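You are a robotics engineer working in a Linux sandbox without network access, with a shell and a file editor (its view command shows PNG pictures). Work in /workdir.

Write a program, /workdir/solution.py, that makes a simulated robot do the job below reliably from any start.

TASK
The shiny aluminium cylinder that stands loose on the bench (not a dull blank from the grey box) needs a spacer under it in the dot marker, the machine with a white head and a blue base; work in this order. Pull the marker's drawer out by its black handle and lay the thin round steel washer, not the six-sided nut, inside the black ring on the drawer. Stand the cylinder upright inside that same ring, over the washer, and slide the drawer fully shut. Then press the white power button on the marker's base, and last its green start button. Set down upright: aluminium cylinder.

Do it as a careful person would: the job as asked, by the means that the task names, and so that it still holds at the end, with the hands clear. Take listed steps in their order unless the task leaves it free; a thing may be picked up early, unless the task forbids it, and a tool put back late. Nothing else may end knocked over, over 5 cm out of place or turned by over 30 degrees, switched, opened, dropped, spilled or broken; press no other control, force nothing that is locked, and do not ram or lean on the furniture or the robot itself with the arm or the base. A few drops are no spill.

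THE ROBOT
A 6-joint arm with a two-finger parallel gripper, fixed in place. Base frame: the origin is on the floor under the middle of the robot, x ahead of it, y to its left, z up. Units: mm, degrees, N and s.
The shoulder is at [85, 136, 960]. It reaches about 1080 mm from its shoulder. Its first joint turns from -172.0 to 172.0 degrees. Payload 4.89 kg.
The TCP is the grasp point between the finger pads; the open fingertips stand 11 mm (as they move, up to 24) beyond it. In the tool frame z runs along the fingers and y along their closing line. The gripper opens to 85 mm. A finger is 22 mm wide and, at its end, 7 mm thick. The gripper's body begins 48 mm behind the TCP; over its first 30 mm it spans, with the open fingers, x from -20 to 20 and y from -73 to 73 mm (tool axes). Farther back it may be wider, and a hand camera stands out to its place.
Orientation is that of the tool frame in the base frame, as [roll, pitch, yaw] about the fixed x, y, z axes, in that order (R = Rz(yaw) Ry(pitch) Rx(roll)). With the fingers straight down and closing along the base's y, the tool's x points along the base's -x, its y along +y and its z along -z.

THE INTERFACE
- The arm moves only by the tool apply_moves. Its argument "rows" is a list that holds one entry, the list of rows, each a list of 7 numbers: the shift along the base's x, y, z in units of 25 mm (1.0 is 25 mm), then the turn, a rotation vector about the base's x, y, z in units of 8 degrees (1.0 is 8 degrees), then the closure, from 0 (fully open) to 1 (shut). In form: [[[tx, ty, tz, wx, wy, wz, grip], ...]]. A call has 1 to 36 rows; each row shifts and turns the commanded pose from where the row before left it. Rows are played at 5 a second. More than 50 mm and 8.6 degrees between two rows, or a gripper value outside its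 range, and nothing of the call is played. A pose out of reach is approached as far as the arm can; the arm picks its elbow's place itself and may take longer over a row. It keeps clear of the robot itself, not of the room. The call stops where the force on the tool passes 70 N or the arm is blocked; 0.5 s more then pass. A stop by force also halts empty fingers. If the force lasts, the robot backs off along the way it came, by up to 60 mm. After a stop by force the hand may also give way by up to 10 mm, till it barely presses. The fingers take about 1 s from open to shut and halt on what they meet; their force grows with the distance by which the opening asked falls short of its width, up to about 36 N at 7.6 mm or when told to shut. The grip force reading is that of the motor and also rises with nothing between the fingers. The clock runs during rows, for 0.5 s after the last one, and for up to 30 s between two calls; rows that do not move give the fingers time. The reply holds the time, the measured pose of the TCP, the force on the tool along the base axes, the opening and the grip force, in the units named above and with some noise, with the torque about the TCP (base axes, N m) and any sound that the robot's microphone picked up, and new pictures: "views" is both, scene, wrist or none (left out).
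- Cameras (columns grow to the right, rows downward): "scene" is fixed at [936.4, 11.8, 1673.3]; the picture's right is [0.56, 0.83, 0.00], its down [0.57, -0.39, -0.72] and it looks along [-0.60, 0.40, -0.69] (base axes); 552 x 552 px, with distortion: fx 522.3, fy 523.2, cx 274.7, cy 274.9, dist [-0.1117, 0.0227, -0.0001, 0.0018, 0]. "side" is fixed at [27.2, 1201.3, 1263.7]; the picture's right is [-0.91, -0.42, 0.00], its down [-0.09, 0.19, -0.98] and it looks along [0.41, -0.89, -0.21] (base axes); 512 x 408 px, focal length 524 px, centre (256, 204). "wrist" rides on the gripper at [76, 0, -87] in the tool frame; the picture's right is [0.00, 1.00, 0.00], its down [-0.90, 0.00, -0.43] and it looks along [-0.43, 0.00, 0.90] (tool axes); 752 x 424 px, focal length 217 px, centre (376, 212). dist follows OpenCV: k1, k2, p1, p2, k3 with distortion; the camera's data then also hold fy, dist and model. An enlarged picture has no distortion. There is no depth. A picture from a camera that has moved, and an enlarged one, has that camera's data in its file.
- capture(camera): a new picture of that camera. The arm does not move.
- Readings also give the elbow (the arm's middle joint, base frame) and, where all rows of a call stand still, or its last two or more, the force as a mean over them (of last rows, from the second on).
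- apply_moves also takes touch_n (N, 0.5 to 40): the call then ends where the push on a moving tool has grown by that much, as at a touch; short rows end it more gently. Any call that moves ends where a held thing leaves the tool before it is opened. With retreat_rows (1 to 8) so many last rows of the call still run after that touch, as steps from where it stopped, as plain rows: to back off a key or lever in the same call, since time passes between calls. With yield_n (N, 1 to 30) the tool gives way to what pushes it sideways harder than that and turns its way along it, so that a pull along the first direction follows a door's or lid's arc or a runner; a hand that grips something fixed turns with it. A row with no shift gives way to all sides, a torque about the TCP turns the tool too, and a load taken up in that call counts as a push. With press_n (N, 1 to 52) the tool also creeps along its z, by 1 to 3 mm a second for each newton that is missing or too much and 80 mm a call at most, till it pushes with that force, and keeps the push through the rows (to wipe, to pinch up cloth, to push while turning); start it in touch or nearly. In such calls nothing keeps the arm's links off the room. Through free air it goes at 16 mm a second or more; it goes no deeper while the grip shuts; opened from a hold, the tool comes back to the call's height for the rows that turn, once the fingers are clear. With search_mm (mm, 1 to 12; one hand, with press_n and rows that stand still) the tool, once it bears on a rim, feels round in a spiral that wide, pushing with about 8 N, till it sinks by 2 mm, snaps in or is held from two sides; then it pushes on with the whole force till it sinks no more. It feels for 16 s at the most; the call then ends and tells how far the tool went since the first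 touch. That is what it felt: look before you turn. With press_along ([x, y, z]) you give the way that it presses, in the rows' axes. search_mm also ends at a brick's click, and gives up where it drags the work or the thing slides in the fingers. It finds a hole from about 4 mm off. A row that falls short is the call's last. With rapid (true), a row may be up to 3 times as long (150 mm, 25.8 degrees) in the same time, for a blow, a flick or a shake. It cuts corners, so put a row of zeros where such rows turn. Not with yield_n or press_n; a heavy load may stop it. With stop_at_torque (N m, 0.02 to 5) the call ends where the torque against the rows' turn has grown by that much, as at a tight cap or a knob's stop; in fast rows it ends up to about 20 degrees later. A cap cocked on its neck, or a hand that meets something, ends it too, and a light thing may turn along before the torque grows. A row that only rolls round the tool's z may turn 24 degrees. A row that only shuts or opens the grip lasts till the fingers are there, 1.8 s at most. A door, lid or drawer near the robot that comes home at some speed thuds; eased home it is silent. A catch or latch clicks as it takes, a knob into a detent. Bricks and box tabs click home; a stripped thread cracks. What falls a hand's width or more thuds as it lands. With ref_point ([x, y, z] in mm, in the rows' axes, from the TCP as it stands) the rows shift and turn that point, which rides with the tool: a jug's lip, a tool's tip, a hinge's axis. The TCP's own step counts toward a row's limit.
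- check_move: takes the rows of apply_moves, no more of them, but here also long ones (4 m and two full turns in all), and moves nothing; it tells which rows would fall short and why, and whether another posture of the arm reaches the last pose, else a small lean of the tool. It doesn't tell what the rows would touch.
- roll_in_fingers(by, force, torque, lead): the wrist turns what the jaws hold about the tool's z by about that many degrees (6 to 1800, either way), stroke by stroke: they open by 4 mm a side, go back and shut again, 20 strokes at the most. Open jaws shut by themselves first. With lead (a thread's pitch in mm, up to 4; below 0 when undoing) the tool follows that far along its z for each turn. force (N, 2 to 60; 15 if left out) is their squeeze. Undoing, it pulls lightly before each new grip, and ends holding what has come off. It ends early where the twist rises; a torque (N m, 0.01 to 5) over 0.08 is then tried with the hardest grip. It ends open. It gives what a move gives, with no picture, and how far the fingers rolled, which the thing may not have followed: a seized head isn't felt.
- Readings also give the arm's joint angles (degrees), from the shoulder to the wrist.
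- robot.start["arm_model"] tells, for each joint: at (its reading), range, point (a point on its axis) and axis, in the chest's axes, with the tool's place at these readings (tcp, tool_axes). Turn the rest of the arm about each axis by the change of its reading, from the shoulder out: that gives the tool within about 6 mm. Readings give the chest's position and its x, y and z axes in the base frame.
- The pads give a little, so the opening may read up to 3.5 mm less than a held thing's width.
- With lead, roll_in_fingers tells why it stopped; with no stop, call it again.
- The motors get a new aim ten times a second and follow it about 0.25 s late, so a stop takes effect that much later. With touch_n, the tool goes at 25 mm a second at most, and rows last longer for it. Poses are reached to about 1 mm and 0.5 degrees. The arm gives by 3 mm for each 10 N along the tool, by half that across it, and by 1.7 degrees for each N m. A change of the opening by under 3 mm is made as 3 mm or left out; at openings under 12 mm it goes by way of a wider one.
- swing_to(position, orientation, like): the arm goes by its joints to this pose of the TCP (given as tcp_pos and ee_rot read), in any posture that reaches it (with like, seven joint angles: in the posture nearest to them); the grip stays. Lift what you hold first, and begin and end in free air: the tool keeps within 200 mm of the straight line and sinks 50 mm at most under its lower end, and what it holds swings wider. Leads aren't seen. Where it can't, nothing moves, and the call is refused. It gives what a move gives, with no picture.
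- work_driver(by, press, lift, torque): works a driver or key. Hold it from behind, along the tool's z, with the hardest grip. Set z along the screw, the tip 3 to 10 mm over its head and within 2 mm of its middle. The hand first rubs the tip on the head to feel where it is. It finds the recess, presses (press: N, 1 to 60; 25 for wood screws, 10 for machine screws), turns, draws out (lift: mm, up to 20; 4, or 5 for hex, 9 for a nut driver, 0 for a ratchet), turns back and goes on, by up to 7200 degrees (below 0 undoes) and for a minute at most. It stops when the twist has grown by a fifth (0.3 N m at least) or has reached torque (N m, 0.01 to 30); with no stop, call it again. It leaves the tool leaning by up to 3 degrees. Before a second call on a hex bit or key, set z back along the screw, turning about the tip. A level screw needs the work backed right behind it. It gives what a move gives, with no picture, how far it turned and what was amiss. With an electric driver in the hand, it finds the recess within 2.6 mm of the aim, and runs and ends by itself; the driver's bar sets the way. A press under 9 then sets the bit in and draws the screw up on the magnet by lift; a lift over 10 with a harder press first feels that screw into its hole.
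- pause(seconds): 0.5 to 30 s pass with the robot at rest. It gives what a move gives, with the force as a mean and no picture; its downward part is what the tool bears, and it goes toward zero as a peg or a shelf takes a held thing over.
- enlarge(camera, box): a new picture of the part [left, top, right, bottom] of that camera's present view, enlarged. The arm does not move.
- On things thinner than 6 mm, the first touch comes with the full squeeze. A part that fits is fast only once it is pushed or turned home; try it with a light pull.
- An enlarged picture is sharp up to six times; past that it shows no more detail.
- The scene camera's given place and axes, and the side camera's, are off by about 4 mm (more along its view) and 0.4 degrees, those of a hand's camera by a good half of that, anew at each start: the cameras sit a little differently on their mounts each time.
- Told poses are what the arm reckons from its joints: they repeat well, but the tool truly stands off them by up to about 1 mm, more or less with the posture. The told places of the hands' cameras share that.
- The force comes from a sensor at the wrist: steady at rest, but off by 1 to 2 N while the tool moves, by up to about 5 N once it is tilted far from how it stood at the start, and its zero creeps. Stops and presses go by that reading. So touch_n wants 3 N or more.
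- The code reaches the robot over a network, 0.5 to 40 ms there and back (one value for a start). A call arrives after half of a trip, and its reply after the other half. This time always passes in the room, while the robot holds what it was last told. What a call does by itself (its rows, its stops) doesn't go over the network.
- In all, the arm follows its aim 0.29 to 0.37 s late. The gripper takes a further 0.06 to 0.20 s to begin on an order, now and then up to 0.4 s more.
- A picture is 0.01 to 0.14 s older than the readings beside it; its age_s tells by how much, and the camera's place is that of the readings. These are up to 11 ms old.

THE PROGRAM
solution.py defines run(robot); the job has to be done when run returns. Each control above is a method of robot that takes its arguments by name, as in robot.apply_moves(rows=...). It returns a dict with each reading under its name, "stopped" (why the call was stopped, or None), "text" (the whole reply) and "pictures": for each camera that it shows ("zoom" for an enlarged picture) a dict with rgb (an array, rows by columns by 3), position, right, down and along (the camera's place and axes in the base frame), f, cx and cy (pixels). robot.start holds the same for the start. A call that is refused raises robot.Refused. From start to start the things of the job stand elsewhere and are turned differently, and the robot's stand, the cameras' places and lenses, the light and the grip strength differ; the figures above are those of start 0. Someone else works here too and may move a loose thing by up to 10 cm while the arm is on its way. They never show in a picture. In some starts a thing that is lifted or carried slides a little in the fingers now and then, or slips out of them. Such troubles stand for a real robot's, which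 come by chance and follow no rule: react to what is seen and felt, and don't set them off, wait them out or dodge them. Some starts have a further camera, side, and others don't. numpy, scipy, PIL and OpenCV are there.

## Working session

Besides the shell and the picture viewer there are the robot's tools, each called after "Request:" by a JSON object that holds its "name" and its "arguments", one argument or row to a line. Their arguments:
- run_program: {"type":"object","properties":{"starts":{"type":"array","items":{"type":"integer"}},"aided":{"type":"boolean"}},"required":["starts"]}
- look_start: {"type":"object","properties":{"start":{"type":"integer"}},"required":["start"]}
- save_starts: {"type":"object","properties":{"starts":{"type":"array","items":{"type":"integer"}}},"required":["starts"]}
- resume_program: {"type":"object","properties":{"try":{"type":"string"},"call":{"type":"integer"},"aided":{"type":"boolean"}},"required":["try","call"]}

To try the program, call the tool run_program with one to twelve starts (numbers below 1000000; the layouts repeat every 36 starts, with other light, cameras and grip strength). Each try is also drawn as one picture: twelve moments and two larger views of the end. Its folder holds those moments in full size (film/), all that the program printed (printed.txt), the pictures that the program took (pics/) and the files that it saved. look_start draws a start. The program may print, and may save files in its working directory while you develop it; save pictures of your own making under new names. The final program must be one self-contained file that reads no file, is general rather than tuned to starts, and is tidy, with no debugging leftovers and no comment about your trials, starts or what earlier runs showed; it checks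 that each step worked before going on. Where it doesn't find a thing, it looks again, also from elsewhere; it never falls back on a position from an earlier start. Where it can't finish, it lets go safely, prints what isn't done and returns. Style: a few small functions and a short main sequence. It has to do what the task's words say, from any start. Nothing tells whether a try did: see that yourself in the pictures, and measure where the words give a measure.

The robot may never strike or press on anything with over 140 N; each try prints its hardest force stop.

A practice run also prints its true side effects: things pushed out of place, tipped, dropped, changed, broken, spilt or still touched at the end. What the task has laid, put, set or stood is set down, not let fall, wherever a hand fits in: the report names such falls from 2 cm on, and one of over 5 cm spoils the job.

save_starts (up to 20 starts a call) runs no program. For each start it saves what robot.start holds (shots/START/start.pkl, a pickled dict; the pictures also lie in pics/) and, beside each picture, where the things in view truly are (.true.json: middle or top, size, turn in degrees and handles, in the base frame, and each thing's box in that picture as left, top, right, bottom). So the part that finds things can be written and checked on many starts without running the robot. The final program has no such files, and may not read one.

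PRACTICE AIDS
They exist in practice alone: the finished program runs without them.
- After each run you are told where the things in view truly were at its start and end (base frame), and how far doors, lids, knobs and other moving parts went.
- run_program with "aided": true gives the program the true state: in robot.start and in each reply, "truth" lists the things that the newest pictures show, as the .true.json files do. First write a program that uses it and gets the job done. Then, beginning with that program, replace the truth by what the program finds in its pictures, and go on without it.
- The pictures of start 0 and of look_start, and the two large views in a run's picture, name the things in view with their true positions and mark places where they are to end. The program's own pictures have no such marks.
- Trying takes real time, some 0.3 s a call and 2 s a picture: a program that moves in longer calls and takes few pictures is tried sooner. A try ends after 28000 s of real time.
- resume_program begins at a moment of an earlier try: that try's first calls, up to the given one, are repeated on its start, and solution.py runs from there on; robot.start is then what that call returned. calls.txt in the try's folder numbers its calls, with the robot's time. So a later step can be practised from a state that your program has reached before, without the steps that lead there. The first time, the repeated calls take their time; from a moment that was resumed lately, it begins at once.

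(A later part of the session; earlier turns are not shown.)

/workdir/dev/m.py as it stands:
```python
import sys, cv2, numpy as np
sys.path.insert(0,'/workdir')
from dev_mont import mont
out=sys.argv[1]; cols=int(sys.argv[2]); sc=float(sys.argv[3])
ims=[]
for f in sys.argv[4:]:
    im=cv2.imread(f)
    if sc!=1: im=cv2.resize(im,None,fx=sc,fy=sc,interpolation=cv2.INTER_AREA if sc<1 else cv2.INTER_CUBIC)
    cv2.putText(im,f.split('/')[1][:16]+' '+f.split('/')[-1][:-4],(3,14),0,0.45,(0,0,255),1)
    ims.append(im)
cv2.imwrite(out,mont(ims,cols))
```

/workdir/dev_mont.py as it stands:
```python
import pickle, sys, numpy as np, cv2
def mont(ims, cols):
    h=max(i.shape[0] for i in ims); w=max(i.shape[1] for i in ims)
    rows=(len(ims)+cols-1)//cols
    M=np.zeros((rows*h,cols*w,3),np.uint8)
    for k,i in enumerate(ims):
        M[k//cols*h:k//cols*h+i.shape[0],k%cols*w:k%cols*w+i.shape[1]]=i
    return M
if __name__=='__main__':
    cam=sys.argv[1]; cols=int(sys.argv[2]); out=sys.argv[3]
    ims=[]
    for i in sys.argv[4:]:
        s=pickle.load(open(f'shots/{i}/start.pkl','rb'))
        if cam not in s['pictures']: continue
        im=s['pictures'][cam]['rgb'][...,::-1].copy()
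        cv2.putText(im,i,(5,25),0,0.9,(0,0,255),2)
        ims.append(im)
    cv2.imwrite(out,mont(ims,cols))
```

Request:
{"name": "run_program", "arguments": {
  "starts": [20,21,22,23,24,25,26,27,28,29]
}}

```text
start 20: the program ran to its end; ended at 200 s after 139 calls; force stops 0; side effects: none; picture: runs/027_start20/film.png
truly, at the start (base frame, mm): marker drawer middle [601.0, 629.0, 939.0], slid to 0.0 (shut 0.0, open 160.0); washer middle [624.0, 338.0, 901.0], turned 8.0 degrees; marker nest top [637.0, 665.0, 944.0], turned 45.0 degrees; turned aluminium part middle [341.0, 696.0, 934.0], turned 40.0 degrees; marker power button middle [470.0, 654.0, 935.0], slid to -0.0 (shut 0.0, open 4.0); marker start button middle [626.0, 498.0, 935.0], slid to -0.0 (shut 0.0, open 4.0)
truly, at the end (base frame, mm): marker drawer middle [601.0, 629.0, 939.0], slid to 0.0 (shut 0.0, open 160.0); washer middle [635.0, 664.0, 945.0], turned 8.0 degrees; marker nest top [637.0, 665.0, 944.0], turned 45.0 degrees; turned aluminium part middle [636.0, 664.0, 981.0], turned 40.0 degrees; marker power button middle [470.0, 654.0, 935.0], slid to -0.0 (shut 0.0, open 4.0); marker start button middle [626.0, 498.0, 935.0], slid to -0.0 (shut 0.0, open 4.0); nut middle [737.0, 394.0, 904.0], turned 45.0 degrees; bench scale middle [792.0, 283.0, 909.0], turned -45.0 degrees; left side bench drawer middle [688.0, 411.0, 777.0], slid to 0.0 (shut 0.0, open 425.0); raw aluminium blank middle [961.0, 501.0, 938.0], turned 169.0 degrees; bench scale tare button middle [770.0, 183.0, 919.0], slid to -0.0 (shut 0.0, open 2.0); raw aluminium blank middle [1026.0, 566.0, 938.0], turned -160.0 degrees; raw aluminium blank middle [1028.0, 434.0, 938.0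], turned 107.0 degrees
truly, parts that move: marker drawer slides from 0 (shut) to 160 (open) mm: 0 at the start, 0 to 160 on the way, 0 at the end; marker power button slides from 0 (shut) to 4 (open) mm: -0 at the start, -0 to -0 on the way, -0 at the end; marker start button slides from 0 (shut) to 4 (open) mm: -0 at the start, -0 to -0 on the way, -0 at the end; left side bench drawer slides from 0 (shut) to 425 (open) mm: 0 at the start, 0 to 0 on the way, 0 at the end; bench scale tare button slides from 0 (shut) to 2 (open) mm: -0 at the start, -0 to -0 on the way, -0 at the end; marking stylus slides from 0 (shut) to 24 (open) mm: -0 at the start, -0 to 15.5 on the way, -0 at the end
Done.

start 21: the program ran to its end; ended at 224 s after 162 calls; force stops 0; side effects: none; picture: runs/027_start21/film.png
truly, at the start (base frame, mm): marker drawer middle [566.0, 594.0, 939.0], slid to 0.0 (shut 0.0, open 160.0); washer middle [496.0, 356.0, 901.0], turned -5.0 degrees; marker nest top [601.0, 629.0, 944.0], turned 45.0 degrees; turned aluminium part middle [301.0, 644.0, 934.0], turned -130.0 degrees; marker power button middle [435.0, 619.0, 935.0], slid to -0.0 (shut 0.0, open 4.0); marker start button middle [591.0, 463.0, 935.0], slid to -0.0 (shut 0.0, open 4.0); bench scale tare button middle [735.0, 148.0, 919.0], slid to -0.0 (shut 0.0, open 2.0); bench scale middle [757.0, 247.0, 909.0], turned -45.0 degrees; nut middle [706.0, 423.0, 904.0], turned 45.0 degrees; marking stylus middle [601.0, 629.0, 1052.0], slid to -0.0 (shut 0.0, open 24.0)
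truly, at the end (base frame, mm): marker drawer middle [566.0, 594.0, 939.0], slid to 0.0 (shut 0.0, open 160.0); washer middle [600.0, 628.0, 945.0], turned -4.0 degrees; marker nest top [601.0, 629.0, 944.0], turned 45.0 degrees; turned aluminium part middle [601.0, 630.0, 981.0], turned -125.0 degrees; marker power button middle [435.0, 619.0, 935.0], slid to -0.0 (shut 0.0, open 4.0); marker start button middle [591.0, 463.0, 935.0], slid to -0.0 (shut 0.0, open 4.0); marking stylus middle [601.0, 629.0, 1052.0], slid to -0.0 (shut 0.0, open 24.0); nut middle [706.0, 423.0, 904.0], turned 45.0 degrees; bench scale middle [757.0, 247.0, 909.0], turned -45.0 degrees; raw aluminium blank middle [926.0, 466.0, 938.0], turned 169.0 degrees; bench scale tare button middle [735.0, 148.0, 919.0], slid to -0.0 (shut 0.0, open 2.0); raw aluminium blank middle [993.0, 399.0, 938.0], turned 107.0 degrees
truly, parts that move: marker drawer slides from 0 (shut) to 160 (open) mm: 0 at the start, 0 to 160 on the way, 0 at the end; marker power button slides from 0 (shut) to 4 (open) mm: -0 at the start, -0 to -0 on the way, -0 at the end; marker start button slides from 0 (shut) to 4 (open) mm: -0 at the start, -0 to -0 on the way, -0 at the end; bench scale tare button slides from 0 (shut) to 2 (open) mm: -0 at the start, -0 to -0 on the way, -0 at the end; marking stylus slides from 0 (shut) to 24 (open) mm: -0 at the start, -0 to 15.5 on the way, -0 at the end
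Done.

start 22: the program ran to its end; ended at 198 s after 139 calls; force stops 0; side effects: none; picture: runs/027_start22/film.png
truly, at the start (base frame, mm): marker drawer middle [601.0, 629.0, 939.0], slid to 0.0 (shut 0.0, open 160.0); washer middle [550.0, 332.0, 901.0], turned 64.0 degrees; marker nest top [636.0, 665.0, 944.0], turned 45.0 degrees; turned aluminium part middle [320.0, 688.0, 934.0], turned -50.0 degrees; marker power button middle [470.0, 654.0, 935.0], slid to -0.0 (shut 0.0, open 4.0); marker start button middle [626.0, 499.0, 935.0], slid to -0.0 (shut 0.0, open 4.0); bench scale tare button middle [770.0, 183.0, 919.0], slid to -0.0 (shut 0.0, open 2.0); bench scale middle [792.0, 283.0, 909.0], turned -45.0 degrees
truly, at the end (base frame, mm): marker drawer middle [601.0, 629.0, 939.0], slid to 0.0 (shut 0.0, open 160.0); washer middle [635.0, 663.0, 945.0], turned 64.0 degrees; marker nest top [636.0, 665.0, 944.0], turned 45.0 degrees; turned aluminium part middle [636.0, 665.0, 981.0], turned -50.0 degrees; marker power button middle [470.0, 654.0, 935.0], slid to -0.0 (shut 0.0, open 4.0); marker start button middle [626.0, 499.0, 935.0], slid to -0.0 (shut 0.0, open 4.0); marking stylus middle [636.0, 665.0, 1052.0], slid to -0.0 (shut 0.0, open 24.0); nut middle [675.0, 457.0, 904.0], turned 45.0 degrees; bench scale middle [792.0, 283.0, 909.0], turned -45.0 degrees; raw aluminium blank middle [961.0, 501.0, 938.0], turned 169.0 degrees; bench scale tare button middle [770.0, 183.0, 919.0], slid to -0.0 (shut 0.0, open 2.0); raw aluminium blank middle [1026.0, 566.0, 938.0], turned -160.0 degrees; raw aluminium blank middle [1028.0, 434.0, 938.0], turned 107.0 degrees
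truly, parts that move: marker drawer slides from 0 (shut) to 160 (open) mm: 0 at the start, 0 to 160 on the way, 0 at the end; marker power button slides from 0 (shut) to 4 (open) mm: -0 at the start, -0 to -0 on the way, -0 at the end; marker start button slides from 0 (shut) to 4 (open) mm: -0 at the start, -0 to -0 on the way, -0 at the end; bench scale tare button slides from 0 (shut) to 2 (open) mm: -0 at the start, -0 to -0 on the way, -0 at the end; marking stylus slides from 0 (shut) to 24 (open) mm: -0 at the start, -0 to 15.5 on the way, -0 at the end; left side bench drawer slides from 0 (shut) to 425 (open) mm: 0 at the start, 0 to 0 on the way, 0 at the end
Done.

start 23: the program ran to its end; ended at 195 s after 134 calls; force stops 0; side effects: none; picture: runs/027_start23/film.png
truly, at the start (base frame, mm): marker drawer middle [566.0, 665.0, 939.0], slid to 0.0 (shut 0.0, open 160.0); washer middle [509.0, 396.0, 901.0], turned -34.0 degrees; marker nest top [601.0, 700.0, 944.0], turned 45.0 degrees; turned aluminium part middle [265.0, 678.0, 934.0], turned -132.0 degrees; marker power button middle [435.0, 689.0, 935.0], slid to -0.0 (shut 0.0, open 4.0); marker start button middle [590.0, 534.0, 935.0], slid to -0.0 (shut 0.0, open 4.0)
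truly, at the end (base frame, mm): marker drawer middle [566.0, 665.0, 939.0], slid to 0.0 (shut 0.0, open 160.0); washer middle [602.0, 699.0, 945.0], turned -28.0 degrees; marker nest top [601.0, 700.0, 944.0], turned 45.0 degrees; turned aluminium part middle [601.0, 700.0, 981.0], turned -132.0 degrees; marker power button middle [435.0, 689.0, 935.0], slid to -0.0 (shut 0.0, open 4.0); marker start button middle [590.0, 534.0, 935.0], slid to -0.0 (shut 0.0, open 4.0); marking stylus middle [601.0, 700.0, 1052.0], slid to -0.0 (shut 0.0, open 24.0); nut middle [641.0, 429.0, 904.0], turned 45.0 degrees; bench scale middle [757.0, 318.0, 909.0], turned -45.0 degrees; left side bench drawer middle [653.0, 446.0, 777.0], slid to 0.0 (shut 0.0, open 425.0); raw aluminium blank middle [926.0, 537.0, 938.0], turned 169.0 degrees; bench scale tare button middle [735.0, 218.0, 919.0], slid to -0.0 (shut 0.0, open 2.0); raw aluminium blank middle [991.0, 602.0, 938.0], turned -160.0 degrees; raw aluminium blank middle [993.0, 470.0, 938.0], turned 107.0 degrees
truly, parts that move: marker drawer slides from 0 (shut) to 160 (open) mm: 0 at the start, 0 to 160 on the way, 0 at the end; marker power button slides from 0 (shut) to 4 (open) mm: -0 at the start, -0 to -0 on the way, -0 at the end; marker start button slides from 0 (shut) to 4 (open) mm: -0 at the start, -0 to -0 on the way, -0 at the end; marking stylus slides from 0 (shut) to 24 (open) mm: -0 at the start, -0 to 15.5 on the way, -0 at the end; left side bench drawer slides from 0 (shut) to 425 (open) mm: 0 at the start, 0 to 0 on the way, 0 at the end; bench scale tare button slides from 0 (shut) to 2 (open) mm: -0 at the start, -0 to -0 on the way, -0 at the end
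Done.

start 24: the program ran to its end; ended at 212 s after 140 calls; force stops 0; side effects: none; picture: runs/027_start24/film.png
truly, at the start (base frame, mm): marker drawer middle [636.0, 594.0, 939.0], slid to 0.0 (shut 0.0, open 160.0); washer middle [527.0, 360.0, 901.0], turned -100.0 degrees; marker nest top [672.0, 629.0, 944.0], turned 45.0 degrees; turned aluminium part middle [363.0, 666.0, 934.0], turned -49.0 degrees; marker power button middle [506.0, 619.0, 935.0], slid to -0.0 (shut 0.0, open 4.0); marker start button middle [661.0, 463.0, 935.0], slid to -0.0 (shut 0.0, open 4.0)
truly, at the end (base frame, mm): marker drawer middle [636.0, 594.0, 939.0], slid to 0.0 (shut 0.0, open 160.0); washer middle [672.0, 629.0, 945.0], turned -100.0 degrees; marker nest top [672.0, 629.0, 944.0], turned 45.0 degrees; turned aluminium part middle [673.0, 629.0, 981.0], turned -49.0 degrees; marker power button middle [506.0, 619.0, 935.0], slid to -0.0 (shut 0.0, open 4.0); marker start button middle [661.0, 463.0, 935.0], slid to -0.0 (shut 0.0, open 4.0); nut middle [722.0, 409.0, 904.0], turned 45.0 degrees; bench scale middle [827.0, 247.0, 909.0], turned -45.0 degrees; left side bench drawer middle [723.0, 375.0, 777.0], slid to 0.0 (shut 0.0, open 425.0); raw aluminium blank middle [996.0, 466.0, 938.0], turned 169.0 degrees; bench scale tare button middle [805.0, 148.0, 919.0], slid to -0.0 (shut 0.0, open 2.0); raw aluminium blank middle [1061.0, 531.0, 938.0], turned -160.0 degrees; raw aluminium blank middle [1063.0, 399.0, 938.0], turned 107.0 degrees
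truly, parts that move: marker drawer slides from 0 (shut) to 160 (open) mm: 0 at the start, 0 to 160 on the way, 0 at the end; marker power button slides from 0 (shut) to 4 (open) mm: -0 at the start, -0 to -0 on the way, -0 at the end; marker start button slides from 0 (shut) to 4 (open) mm: -0 at the start, -0 to -0 on the way, -0 at the end; left side bench drawer slides from 0 (shut) to 425 (open) mm: 0 at the start, 0 to 0 on the way, 0 at the end; bench scale tare button slides from 0 (shut) to 2 (open) mm: -0 at the start, -0 to -0 on the way, -0 at the end
Done.

start 25: the program ran to its end; ended at 189 s after 134 calls; force stops 0; side effects: none; picture: runs/027_start25/film.png
truly, at the start (base frame, mm): marker drawer middle [530.0, 629.0, 939.0], slid to 0.0 (shut 0.0, open 160.0); washer middle [487.0, 329.0, 901.0], turned -28.0 degrees; marker nest top [566.0, 665.0, 944.0], turned 45.0 degrees; turned aluminium part middle [231.0, 645.0, 934.0], turned 134.0 degrees; marker power button middle [400.0, 654.0, 935.0], slid to -0.0 (shut 0.0, open 4.0); marker start button middle [555.0, 499.0, 935.0], slid to -0.0 (shut 0.0, open 4.0)
truly, at the end (base frame, mm): marker drawer middle [530.0, 629.0, 939.0], slid to 0.0 (shut 0.0, open 160.0); washer middle [566.0, 663.0, 945.0], turned -29.0 degrees; marker nest top [566.0, 665.0, 944.0], turned 45.0 degrees; turned aluminium part middle [565.0, 664.0, 981.0], turned 134.0 degrees; marker power button middle [400.0, 654.0, 935.0], slid to -0.0 (shut 0.0, open 4.0); marker start button middle [555.0, 499.0, 935.0], slid to -0.0 (shut 0.0, open 4.0); nut middle [682.0, 470.0, 904.0], turned 45.0 degrees; bench scale middle [721.0, 283.0, 909.0], turned -45.0 degrees; left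 side bench drawer middle [617.0, 411.0, 777.0], slid to 0.0 (shut 0.0, open 425.0); raw aluminium blank middle [890.0, 501.0, 938.0], turned 169.0 degrees; bench scale tare button middle [699.0, 183.0, 919.0], slid to -0.0 (shut 0.0, open 2.0); raw aluminium blank middle [957.0, 434.0, 938.0], turned 107.0 degrees
truly, parts that move: marker drawer slides from 0 (shut) to 160 (open) mm: 0 at the start, 0 to 160 on the way, 0 at the end; marker power button slides from 0 (shut) to 4 (open) mm: -0 at the start, -0 to -0 on the way, -0 at the end; marker start button slides from 0 (shut) to 4 (open) mm: -0 at the start, -0 to -0 on the way, -0 at the end; left side bench drawer slides from 0 (shut) to 425 (open) mm: 0 at the start, 0 to 0 on the way, 0 at the end; bench scale tare button slides from 0 (shut) to 2 (open) mm: -0 at the start, -0 to -0 on the way, -0 at the end; marking stylus slides from 0 (shut) to 24 (open) mm: -0 at the start, -0 to 15.5 on the way, -0 at the end
Done.

start 26: the program ran to its end; ended at 219 s after 154 calls; force stops 0; side effects: none; picture: runs/027_start26/film.png
truly, at the start (base frame, mm): marker drawer middle [566.0, 665.0, 939.0], slid to 0.0 (shut 0.0, open 160.0); washer middle [546.0, 313.0, 901.0], turned -58.0 degrees; marker nest top [601.0, 700.0, 944.0], turned 45.0 degrees; turned aluminium part middle [333.0, 581.0, 934.0], turned 42.0 degrees; marker power button middle [435.0, 689.0, 935.0], slid to -0.0 (shut 0.0, open 4.0); marker start button middle [590.0, 534.0, 935.0], slid to -0.0 (shut 0.0, open 4.0)
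truly, at the end (base frame, mm): marker drawer middle [566.0, 665.0, 939.0], slid to 0.0 (shut 0.0, open 160.0); washer middle [600.0, 700.0, 945.0], turned -59.0 degrees; marker nest top [601.0, 700.0, 944.0], turned 45.0 degrees; turned aluminium part middle [601.0, 701.0, 981.0], turned 42.0 degrees; marker power button middle [435.0, 689.0, 935.0], slid to -0.0 (shut 0.0, open 4.0); marker start button middle [590.0, 534.0, 935.0], slid to -0.0 (shut 0.0, open 4.0); nut middle [625.0, 413.0, 904.0], turned 45.0 degrees; bench scale middle [757.0, 318.0, 909.0], turned -45.0 degrees; raw aluminium blank middle [926.0, 537.0, 938.0], turned 169.0 degrees; bench scale tare button middle [735.0, 218.0, 919.0], slid to -0.0 (shut 0.0, open 2.0); raw aluminium blank middle [993.0, 470.0, 938.0], turned 107.0 degrees
truly, parts that move: marker drawer slides from 0 (shut) to 160 (open) mm: 0 at the start, 0 to 160 on the way, 0 at the end; marker power button slides from 0 (shut) to 4 (open) mm: -0 at the start, -0 to -0 on the way, -0 at the end; marker start button slides from 0 (shut) to 4 (open) mm: -0 at the start, -0 to -0 on the way, -0 at the end; bench scale tare button slides from 0 (shut) to 2 (open) mm: -0 at the start, -0 to -0 on the way, -0 at the end; marking stylus slides from 0 (shut) to 24 (open) mm: -0 at the start, -0 to -0 on the way, -0 at the end; left side bench drawer slides from 0 (shut) to 425 (open) mm: 0 at the start, 0 to 0 on the way, 0 at the end
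Done.

start 27: the program ran to its end; ended at 194 s after 138 calls; force stops 0; side effects: none; picture: runs/027_start27/film.png
truly, at the start (base frame, mm): marker drawer middle [566.0, 594.0, 939.0], slid to 0.0 (shut 0.0, open 160.0); washer middle [544.0, 412.0, 901.0], turned -8.0 degrees; marker nest top [601.0, 629.0, 944.0], turned 45.0 degrees; turned aluminium part middle [250.0, 556.0, 934.0], turned 47.0 degrees; marker power button middle [435.0, 619.0, 935.0], slid to -0.0 (shut 0.0, open 4.0); marker start button middle [590.0, 463.0, 935.0], slid to -0.0 (shut 0.0, open 4.0)
truly, at the end (base frame, mm): marker drawer middle [566.0, 594.0, 939.0], slid to 0.0 (shut 0.0, open 160.0); washer middle [599.0, 627.0, 945.0], turned -10.0 degrees; marker nest top [601.0, 629.0, 944.0], turned 45.0 degrees; turned aluminium part middle [601.0, 629.0, 981.0], turned 47.0 degrees; marker power button middle [435.0, 619.0, 935.0], slid to -0.0 (shut 0.0, open 4.0); marker start button middle [590.0, 463.0, 935.0], slid to -0.0 (shut 0.0, open 4.0); nut middle [646.0, 415.0, 904.0], turned 45.0 degrees; bench scale middle [757.0, 247.0, 909.0], turned -45.0 degrees; left side bench drawer middle [653.0, 375.0, 777.0], slid to 0.0 (shut 0.0, open 425.0); raw aluminium blank middle [926.0, 466.0, 938.0], turned 169.0 degrees; bench scale tare button middle [735.0, 148.0, 919.0], slid to -0.0 (shut 0.0, open 2.0); raw aluminium blank middle [991.0, 531.0, 938.0], turned -160.0 degrees; raw aluminium blank middle [993.0, 399.0, 938.0], turned 107.0 degrees
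truly, parts that move: marker drawer slides from 0 (shut) to 160 (open) mm: 0 at the start, 0 to 160 on the way, 0 at the end; marker power button slides from 0 (shut) to 4 (open) mm: -0 at the start, -0 to -0 on the way, -0 at the end; marker start button slides from 0 (shut) to 4 (open) mm: -0 at the start, -0 to -0 on the way, -0 at the end; left side bench drawer slides from 0 (shut) to 425 (open) mm: 0 at the start, 0 to 0 on the way, 0 at the end; bench scale tare button slides from 0 (shut) to 2 (open) mm: -0 at the start, -0 to -0 on the way, -0 at the end; marking stylus slides from 0 (shut) to 24 (open) mm: -0 at the start, -0 to 15.5 on the way, -0 at the end
Done.

start 28: the program ran to its end; ended at 212 s after 146 calls; force stops 0; side effects: none; picture: runs/027_start28/film.png
truly, at the start (base frame, mm): marker drawer middle [636.0, 664.0, 939.0], slid to 0.0 (shut 0.0, open 160.0); washer middle [721.0, 384.0, 901.0], turned 105.0 degrees; marker nest top [672.0, 700.0, 944.0], turned 45.0 degrees; turned aluminium part middle [427.0, 649.0, 934.0], turned 131.0 degrees; marker power button middle [506.0, 689.0, 935.0], slid to -0.0 (shut 0.0, open 4.0); marker start button middle [661.0, 534.0, 935.0], slid to -0.0 (shut 0.0, open 4.0); bench scale tare button middle [805.0, 218.0, 919.0], slid to -0.0 (shut 0.0, open 2.0); bench scale middle [827.0, 318.0, 909.0], turned -45.0 degrees
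truly, at the end (base frame, mm): marker drawer middle [636.0, 664.0, 939.0], slid to 0.0 (shut 0.0, open 160.0); washer middle [672.0, 699.0, 945.0], turned 105.0 degrees; marker nest top [672.0, 700.0, 944.0], turned 45.0 degrees; turned aluminium part middle [672.0, 701.0, 981.0], turned 130.0 degrees; marker power button middle [506.0, 689.0, 935.0], slid to -0.0 (shut 0.0, open 4.0); marker start button middle [661.0, 534.0, 935.0], slid to -0.0 (shut 0.0, open 4.0); marking stylus middle [672.0, 700.0, 1052.0], slid to -0.0 (shut 0.0, open 24.0); nut middle [772.0, 430.0, 904.0], turned 45.0 degrees; bench scale middle [827.0, 318.0, 909.0], turned -45.0 degrees; left side bench drawer middle [723.0, 446.0, 777.0], slid to 0.0 (shut 0.0, open 425.0); raw aluminium blank middle [996.0, 536.0, 938.0], turned 169.0 degrees; bench scale tare button middle [805.0, 218.0, 919.0], slid to -0.0 (shut 0.0, open 2.0); raw aluminium blank middle [1061.0, 602.0, 938.0], turned -160.0 degrees; raw aluminium blank middle [1064.0, 469.0, 938.0], turned 107.0 degrees
truly, parts that move: marker drawer slides from 0 (shut) to 160 (open) mm: 0 at the start, 0 to 160 on the way, 0 at the end; marker power button slides from 0 (shut) to 4 (open) mm: -0 at the start, -0 to -0 on the way, -0 at the end; marker start button slides from 0 (shut) to 4 (open) mm: -0 at the start, -0 to -0 on the way, -0 at the end; bench scale tare button slides from 0 (shut) to 2 (open) mm: -0 at the start, -0 to -0 on the way, -0 at the end; marking stylus slides from 0 (shut) to 24 (open) mm: -0 at the start, -0 to 15.5 on the way, -0 at the end; left side bench drawer slides from 0 (shut) to 425 (open) mm: 0 at the start, 0 to 0 on the way, 0 at the end
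Done.

start 29: the program ran to its end; ended at 236 s after 165 calls; force stops 0; side effects: none; picture: runs/027_start29/film.png
truly, at the start (base frame, mm): marker drawer middle [566.0, 665.0, 939.0], slid to 0.0 (shut 0.0, open 160.0); washer middle [540.0, 462.0, 901.0], turned 45.0 degrees; marker nest top [601.0, 700.0, 944.0], turned 45.0 degrees; turned aluminium part middle [359.0, 765.0, 934.0], turned 136.0 degrees; marker power button middle [435.0, 689.0, 935.0], slid to -0.0 (shut 0.0, open 4.0); marker start button middle [591.0, 534.0, 935.0], slid to -0.0 (shut 0.0, open 4.0)
truly, at the end (base frame, mm): marker drawer middle [566.0, 665.0, 939.0], slid to 0.0 (shut 0.0, open 160.0); washer middle [601.0, 699.0, 945.0], turned -13.0 degrees; marker nest top [601.0, 700.0, 944.0], turned 45.0 degrees; turned aluminium part middle [601.0, 699.0, 981.0], turned 137.0 degrees; marker power button middle [435.0, 689.0, 935.0], slid to -0.0 (shut 0.0, open 4.0); marker start button middle [591.0, 534.0, 935.0], slid to -0.0 (shut 0.0, open 4.0); marking stylus middle [601.0, 700.0, 1052.0], slid to -0.0 (shut 0.0, open 24.0); nut middle [716.0, 504.0, 904.0], turned 45.0 degrees; bench scale middle [757.0, 318.0, 909.0], turned -45.0 degrees; left side bench drawer middle [653.0, 446.0, 777.0], slid to 0.0 (shut 0.0, open 425.0); raw aluminium blank middle [926.0, 536.0, 938.0], turned 169.0 degrees; bench scale tare button middle [735.0, 218.0, 919.0], slid to -0.0 (shut 0.0, open 2.0); raw aluminium blank middle [991.0, 602.0, 938.0], turned -160.0 degrees; raw aluminium blank middle [993.0, 469.0, 938.0], turned 107.0 degrees
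truly, parts that move: marker drawer slides from 0 (shut) to 160 (open) mm: 0 at the start, 0 to 160 on the way, 0 at the end; marker power button slides from 0 (shut) to 4 (open) mm: -0 at the start, -0 to -0 on the way, -0 at the end; marker start button slides from 0 (shut) to 4 (open) mm: -0 at the start, -0 to -0 on the way, -0 at the end; marking stylus slides from 0 (shut) to 24 (open) mm: -0 at the start, -0 to 15.5 on the way, -0 at the end; left side bench drawer slides from 0 (shut) to 425 (open) mm: 0 at the start, 0 to 0 on the way, 0 at the end; bench scale tare button slides from 0 (shut) to 2 (open) mm: -0 at the start, -0 to -0 on the way, -0 at the end
Done.
```

```bash
cd /workdir && for s in 20 21 22 23 24 25 26 27 28 29; do echo -n "$s: "; awk '{c=$4; if(c=="apply_moves")printf "."; else if(c=="capture")printf "C"; else if(c=="enlarge")printf "z"; else if(c=="check_move")printf "k"; else printf "?"} END{print ""}' runs/027_start$s/calls.txt; done; tail -4 runs/027_start24/calls.txt runs/027_start26/calls.txt; cat runs/027_start21/printed.txt
```

```text
20: .C.C.C.C.C.....C..........C...Czz..Ck.Ck..C......................C...Cz..Ck.Ck..C...C.C.C.C.C.C.........C..C..C..........C........C........
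21: .C.C.C.C.C.....C..........C...Czz..Ck.Ck..C..................................C...Cz..Ck.Ck..Ckkk..Ck.Ck..C...C.C.C.C.C.........C..C..C..........C........C........
22: .C.C.C.C.C.....C..........C...Czz..Ck.Ck..C......................C...Cz..Ck.Ck..C...C.C.C.C.C.C.........C..C..C..........C........C........
23: .C.C.C.C.C.....C..........C...Czz..Ck.Ck..C...................C...Cz..Ck.Ck..C...C.C.C.C.C.........C..C..C..........C........C........
24: .C.C.C.C.C.....C..........C...Czz..Ck..Ck..C......................C...Cz..Ck.Ck..C...C.C.C.C.C.C.........C..C..C..........C........C........
25: .C.C.C.C.C.....C..........C...Czz..Ck.Ck..C...................C...Cz..Ck.Ck..C...C.C.C.C.C.........C..C..C..........C........C........
26: .C.C.C.C.C.....C..........C...Czz..Ck.Ck..C.......k..C.Ck.Ck..C...................C...Cz..Ck.Ck..C...C.C.C.C.C.........C..C..C..........C........C........
27: .C.C.C.C.C.....C..........C...Czz..Ck.Ck..C.......................C...Cz..Ck.Ck..C...C.C.C.C.C.........C..C..C..........C........C........
28: .C.C.C.C.C.....C..........C...Czz..Ck.Ck..C.............................C...Cz..Ck.Ck..C...C.C.C.C.C.C.........C..C..C..........C........C........
29: .C.C.C.C.C.....C..........C...Czz..Ck.Ck..C...........C...Czz..Ck.Ck..C....................C...Cz..Ck.Ck..C...C.C.C.C.C.C.........C..C..C..........C........C........
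Done.tail: option used in invalid context -- 4
```

View /workdir/runs/027_start24/film.png

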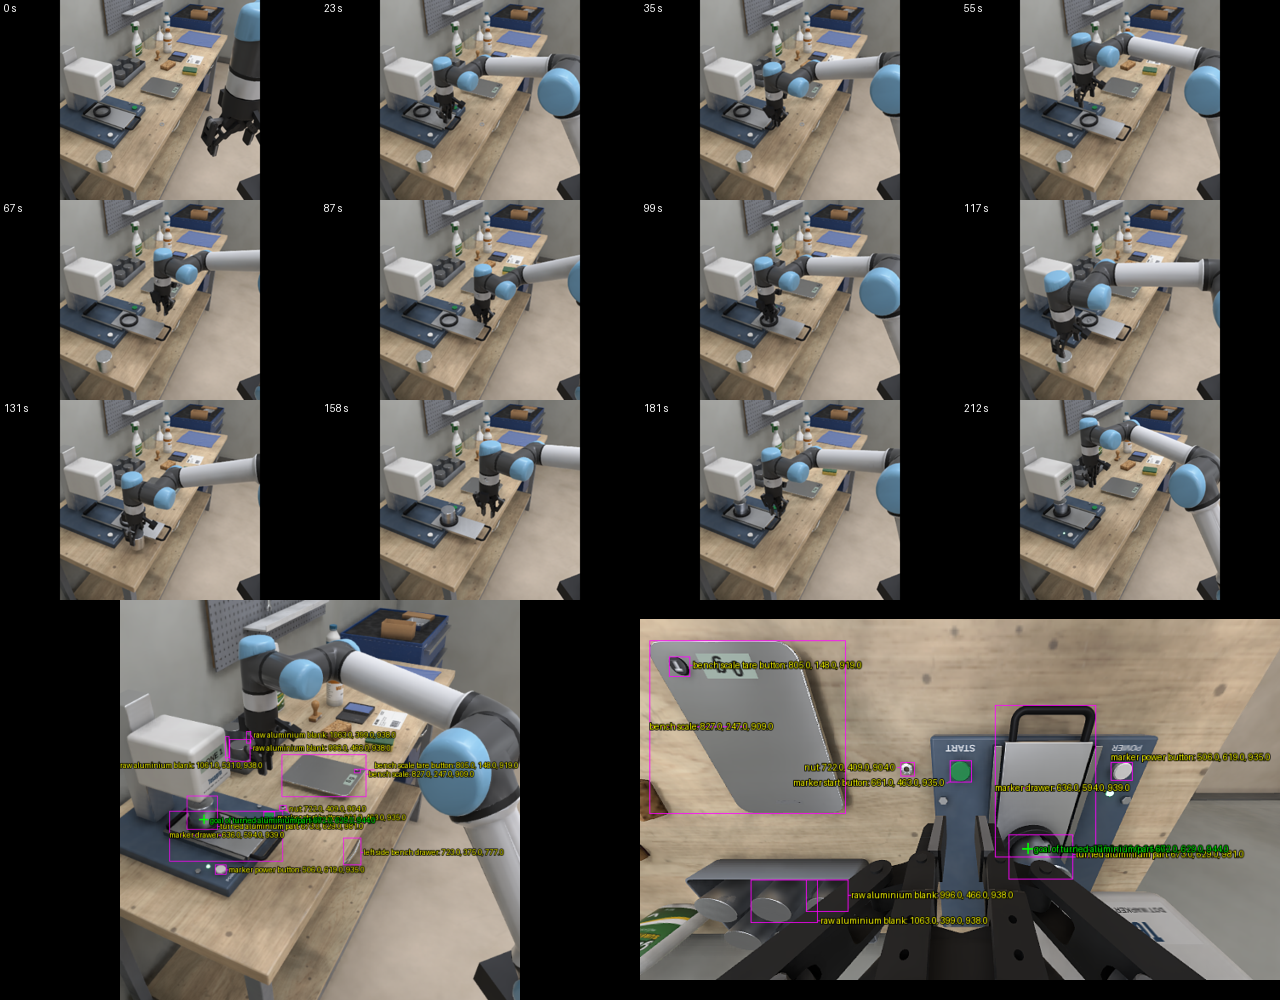

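```bash
cd /workdir && cat > solution.py <<'EOF'
def run(robot):
    def show(tag, r):
        print(tag, "t%.1f" % r.get("t", -1), r.get("heard"), [(t["name"], t.get("now"), t["centre"][2]) for t in r.get("truth") or [] if "stylus" in t["name"] or "turned" in t["name"]])
    show("press", robot.start)
    show("tilt", robot.apply_moves(rows=[[[0, 0, 0.5, 1.9, -1.9, 0, 1.0]] * 2], rapid=True, views="wrist"))
    for i in range(3):
        show(i, robot.apply_moves(rows=[[[0, 0, 0, 0, 0, 0, 1.0]]], views="wrist"))
EOF
python - <<'EOF'
import glob
fs=[]
for s,idx in ((21,(15,16,17,18,19,20)),(26,(11,12,13,15,16,17)),(29,(11,12,13,14,18,19))):
    p=[f for f in sorted(glob.glob(f"/workdir/runs/027_start{s}/pics/*.png")) if "/000_" not in f]
    fs+=[p[i].replace("/workdir/","") for i in idx]
open("/tmp/fs","w").write(" ".join(fs))
EOF
python dev/m.py view/a.png 3 0.7 $(cat /tmp/fs)
```

```text
(no output)
```

Request:
{"name": "resume_program", "arguments": {
  "try": "runs/027_start24",
  "call": 138,
  "aided": true
}}

```text
start 24: the program ran to its end; ended at 211 s after 4 calls; force stops 0; side effects: none; picture: runs/028_start24/film.png
truly, at the start (base frame, mm): marker drawer middle [636.0, 594.0, 939.0], slid to 0.0 (shut 0.0, open 160.0); washer middle [527.0, 360.0, 901.0], turned -100.0 degrees; marker nest top [672.0, 629.0, 944.0], turned 45.0 degrees; turned aluminium part middle [363.0, 666.0, 934.0], turned -49.0 degrees; marker power button middle [506.0, 619.0, 935.0], slid to -0.0 (shut 0.0, open 4.0); marker start button middle [661.0, 463.0, 935.0], slid to -0.0 (shut 0.0, open 4.0)
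truly, at the end (base frame, mm): marker drawer middle [636.0, 594.0, 939.0], slid to 0.0 (shut 0.0, open 160.0); washer middle [672.0, 629.0, 945.0], turned -100.0 degrees; marker nest top [672.0, 629.0, 944.0], turned 45.0 degrees; turned aluminium part middle [673.0, 629.0, 981.0], turned -49.0 degrees; marker power button middle [506.0, 619.0, 935.0], slid to -0.0 (shut 0.0, open 4.0); marker start button middle [661.0, 463.0, 935.0], slid to -0.0 (shut 0.0, open 4.0); nut middle [722.0, 409.0, 904.0], turned 45.0 degrees; left side bench drawer middle [723.0, 375.0, 777.0], slid to 0.0 (shut 0.0, open 425.0); bench scale middle [827.0, 247.0, 909.0], turned -45.0 degrees; raw aluminium blank middle [996.0, 466.0, 938.0], turned 169.0 degrees; raw aluminium blank middle [1061.0, 531.0, 938.0], turned -160.0 degrees; raw aluminium blank middle [1063.0, 399.0, 938.0], turned 107.0 degrees; grey stock box middle [1096.0, 431.0, 925.0], turned 45.0 degrees
truly, parts that move: marker drawer slides from 0 (shut) to 160 (open) mm: 0 at the start, 0 to 160 on the way, 0 at the end; marker power button slides from 0 (shut) to 4 (open) mm: -0 at the start, -0 to -0 on the way, -0 at the end; marker start button slides from 0 (shut) to 4 (open) mm: -0 at the start, -0 to -0 on the way, -0 at the end; left side bench drawer slides from 0 (shut) to 425 (open) mm: 0 at the start, 0 to 0 on the way, 0 at the end; bench scale tare button slides from 0 (shut) to 2 (open) mm: -0 at the start, -0 to -0 on the way, -0 at the end; marking stylus slides from 0 (shut) to 24 (open) mm: 15.5 at the start, 9.9 to 15.5 on the way, 9.9 at the end
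press t207.4 click [('turned aluminium part', None, 980.0)]
tilt t208.6 None [('turned aluminium part', None, 980.0), ('marking stylus', 15.5, 1037.0)]
0 t209.5 None [('turned aluminium part', None, 981.0), ('marking stylus', 9.9, 1042.0)]
1 t210.3 None [('turned aluminium part', None, 981.0)]
2 t211.2 None [('turned aluminium part', None, 981.0)]
```

Request:
{"name": "resume_program", "arguments": {
  "try": "runs/027_start26",
  "call": 152,
  "aided": true
}}

```text
start 26: the program ran to its end; ended at 219 s after 4 calls; force stops 0; side effects: none; picture: runs/029_start26/film.png
truly, at the start (base frame, mm): marker drawer middle [566.0, 665.0, 939.0], slid to 0.0 (shut 0.0, open 160.0); washer middle [546.0, 313.0, 901.0], turned -58.0 degrees; marker nest top [601.0, 700.0, 944.0], turned 45.0 degrees; turned aluminium part middle [333.0, 581.0, 934.0], turned 42.0 degrees; marker power button middle [435.0, 689.0, 935.0], slid to -0.0 (shut 0.0, open 4.0); marker start button middle [590.0, 534.0, 935.0], slid to -0.0 (shut 0.0, open 4.0)
truly, at the end (base frame, mm): marker drawer middle [566.0, 665.0, 939.0], slid to 0.0 (shut 0.0, open 160.0); washer middle [600.0, 700.0, 945.0], turned -59.0 degrees; marker nest top [601.0, 700.0, 944.0], turned 45.0 degrees; turned aluminium part middle [601.0, 701.0, 981.0], turned 42.0 degrees; marker power button middle [435.0, 689.0, 935.0], slid to -0.0 (shut 0.0, open 4.0); marker start button middle [590.0, 534.0, 935.0], slid to -0.0 (shut 0.0, open 4.0); nut middle [625.0, 413.0, 904.0], turned 45.0 degrees; marking stylus middle [601.0, 700.0, 1052.0], slid to -0.0 (shut 0.0, open 24.0); bench scale middle [757.0, 318.0, 909.0], turned -45.0 degrees; raw aluminium blank middle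 [926.0, 537.0, 938.0], turned 169.0 degrees; bench scale tare button middle [735.0, 218.0, 919.0], slid to -0.0 (shut 0.0, open 2.0); raw aluminium blank middle [991.0, 602.0, 938.0], turned -160.0 degrees; raw aluminium blank middle [993.0, 470.0, 938.0], turned 107.0 degrees; grey stock box middle [1025.0, 502.0, 925.0], turned 45.0 degrees
truly, parts that move: marker drawer slides from 0 (shut) to 160 (open) mm: 0 at the start, 0 to 160 on the way, 0 at the end; marker power button slides from 0 (shut) to 4 (open) mm: -0 at the start, -0 to -0 on the way, -0 at the end; marker start button slides from 0 (shut) to 4 (open) mm: -0 at the start, -0 to -0 on the way, -0 at the end; left side bench drawer slides from 0 (shut) to 425 (open) mm: 0 at the start, 0 to 0 on the way, 0 at the end; bench scale tare button slides from 0 (shut) to 2 (open) mm: -0 at the start, -0 to -0 on the way, -0 at the end; marking stylus slides from 0 (shut) to 24 (open) mm: 15.5 at the start, -0 to 15.5 on the way, -0 at the end
press t214.9 click [('turned aluminium part', None, 980.0)]
tilt t216.1 None [('turned aluminium part', None, 980.0), ('marking stylus', 15.5, 1037.0)]
0 t216.9 None [('turned aluminium part', None, 981.0), ('marking stylus', 13.2, 1039.0)]
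1 t217.8 None [('turned aluminium part', None, 981.0), ('marking stylus', -0.0, 1052.0)]
2 t218.6 None [('turned aluminium part', None, 981.0), ('marking stylus', -0.0, 1052.0)]
```

View /workdir/view/a.png

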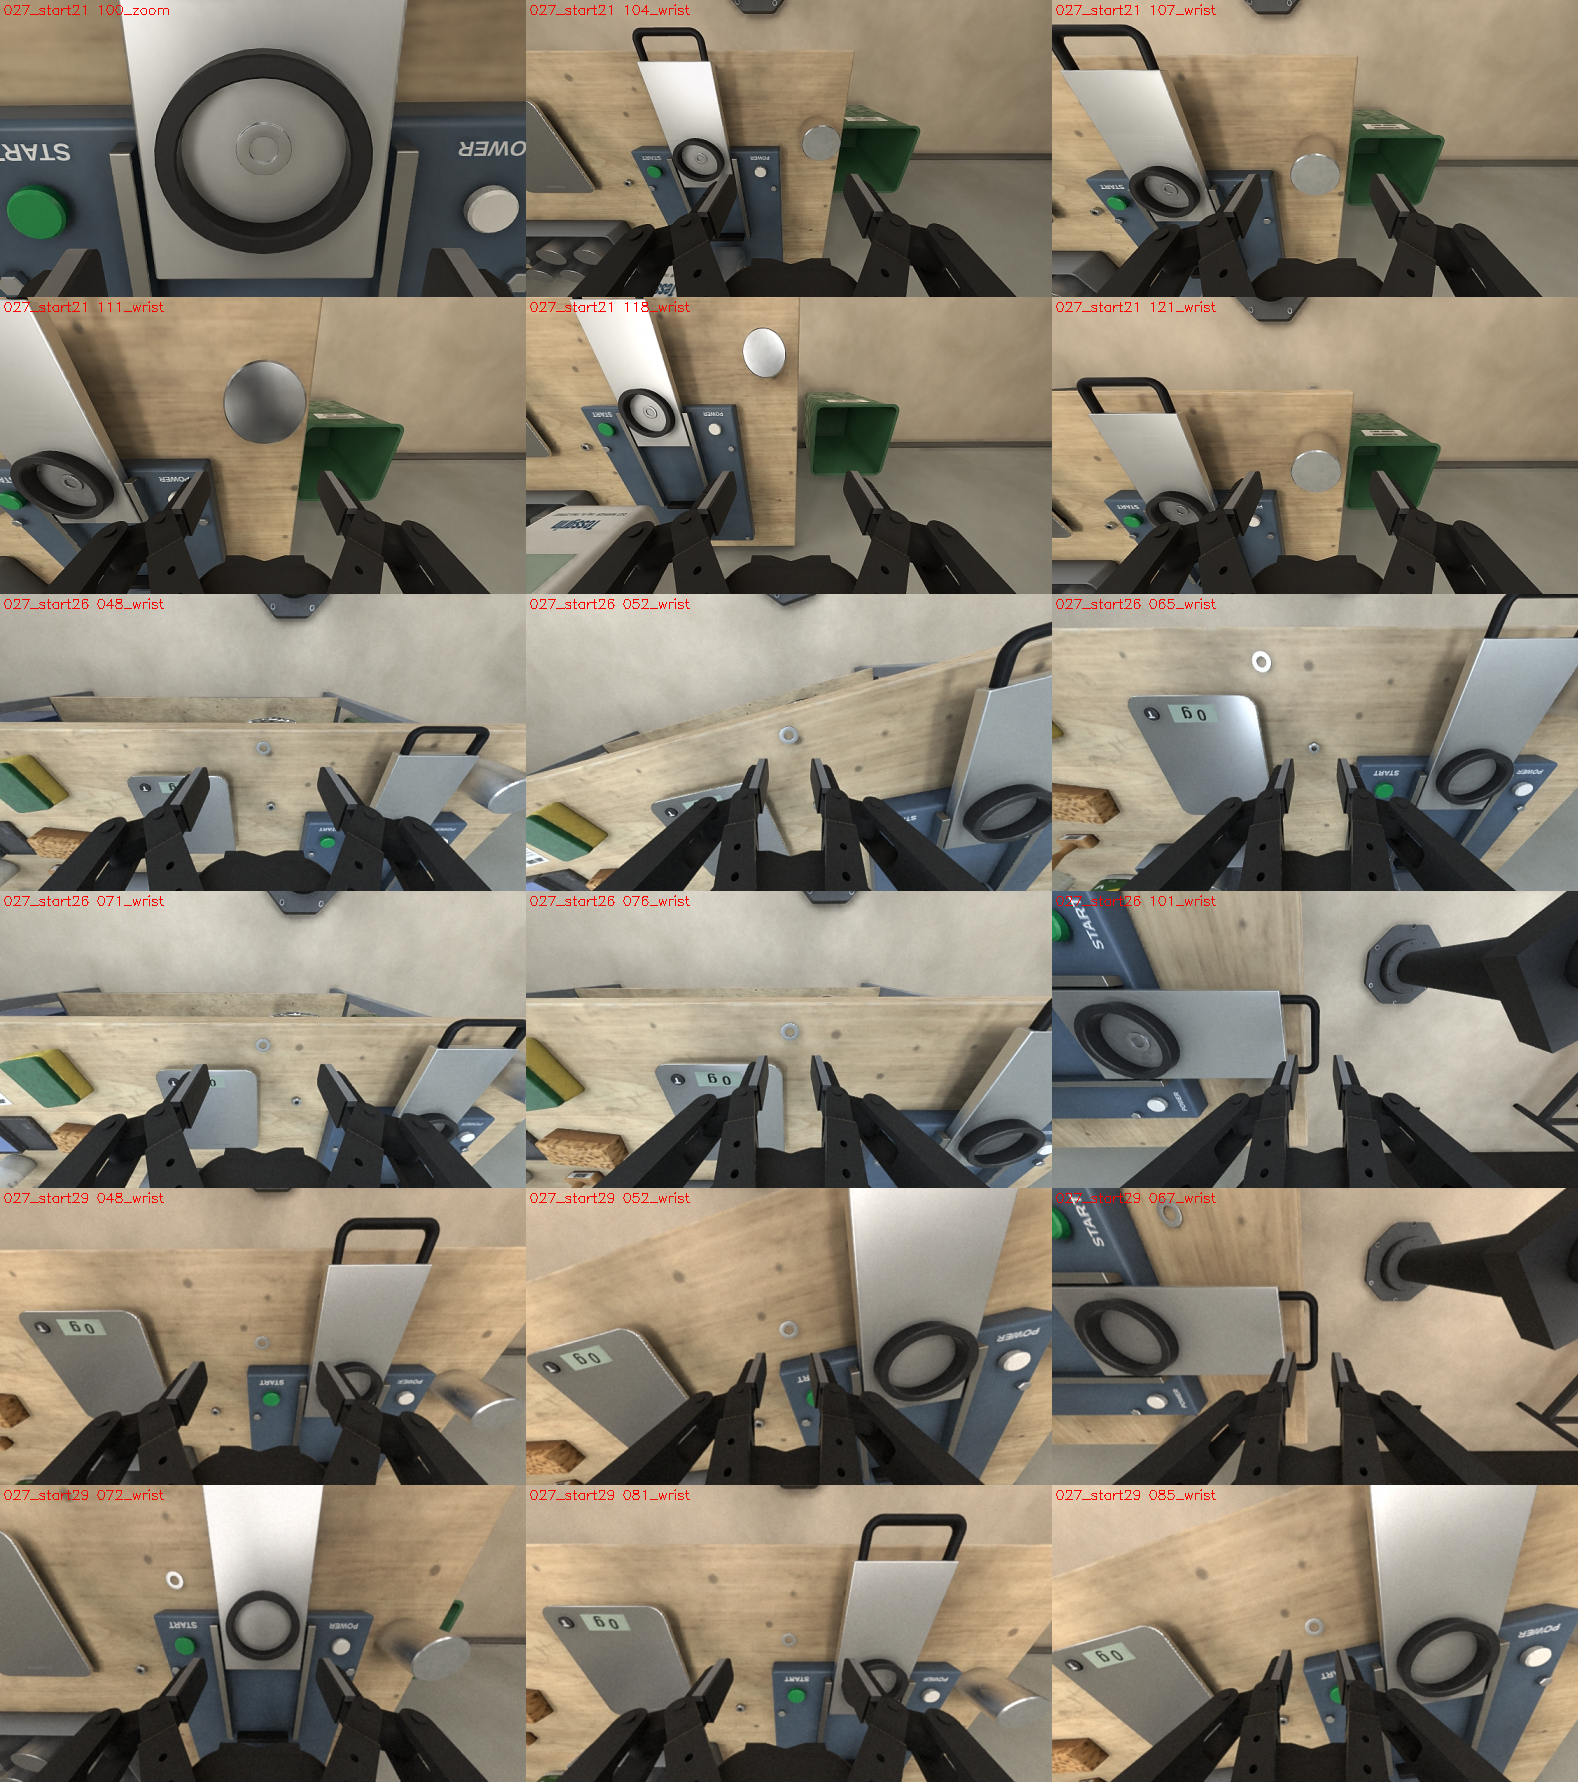

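```bash
cd /workdir && cp main.py solution.py && cmp solution.py runs/027_start20/solution.py && echo same
```

```text
same
```

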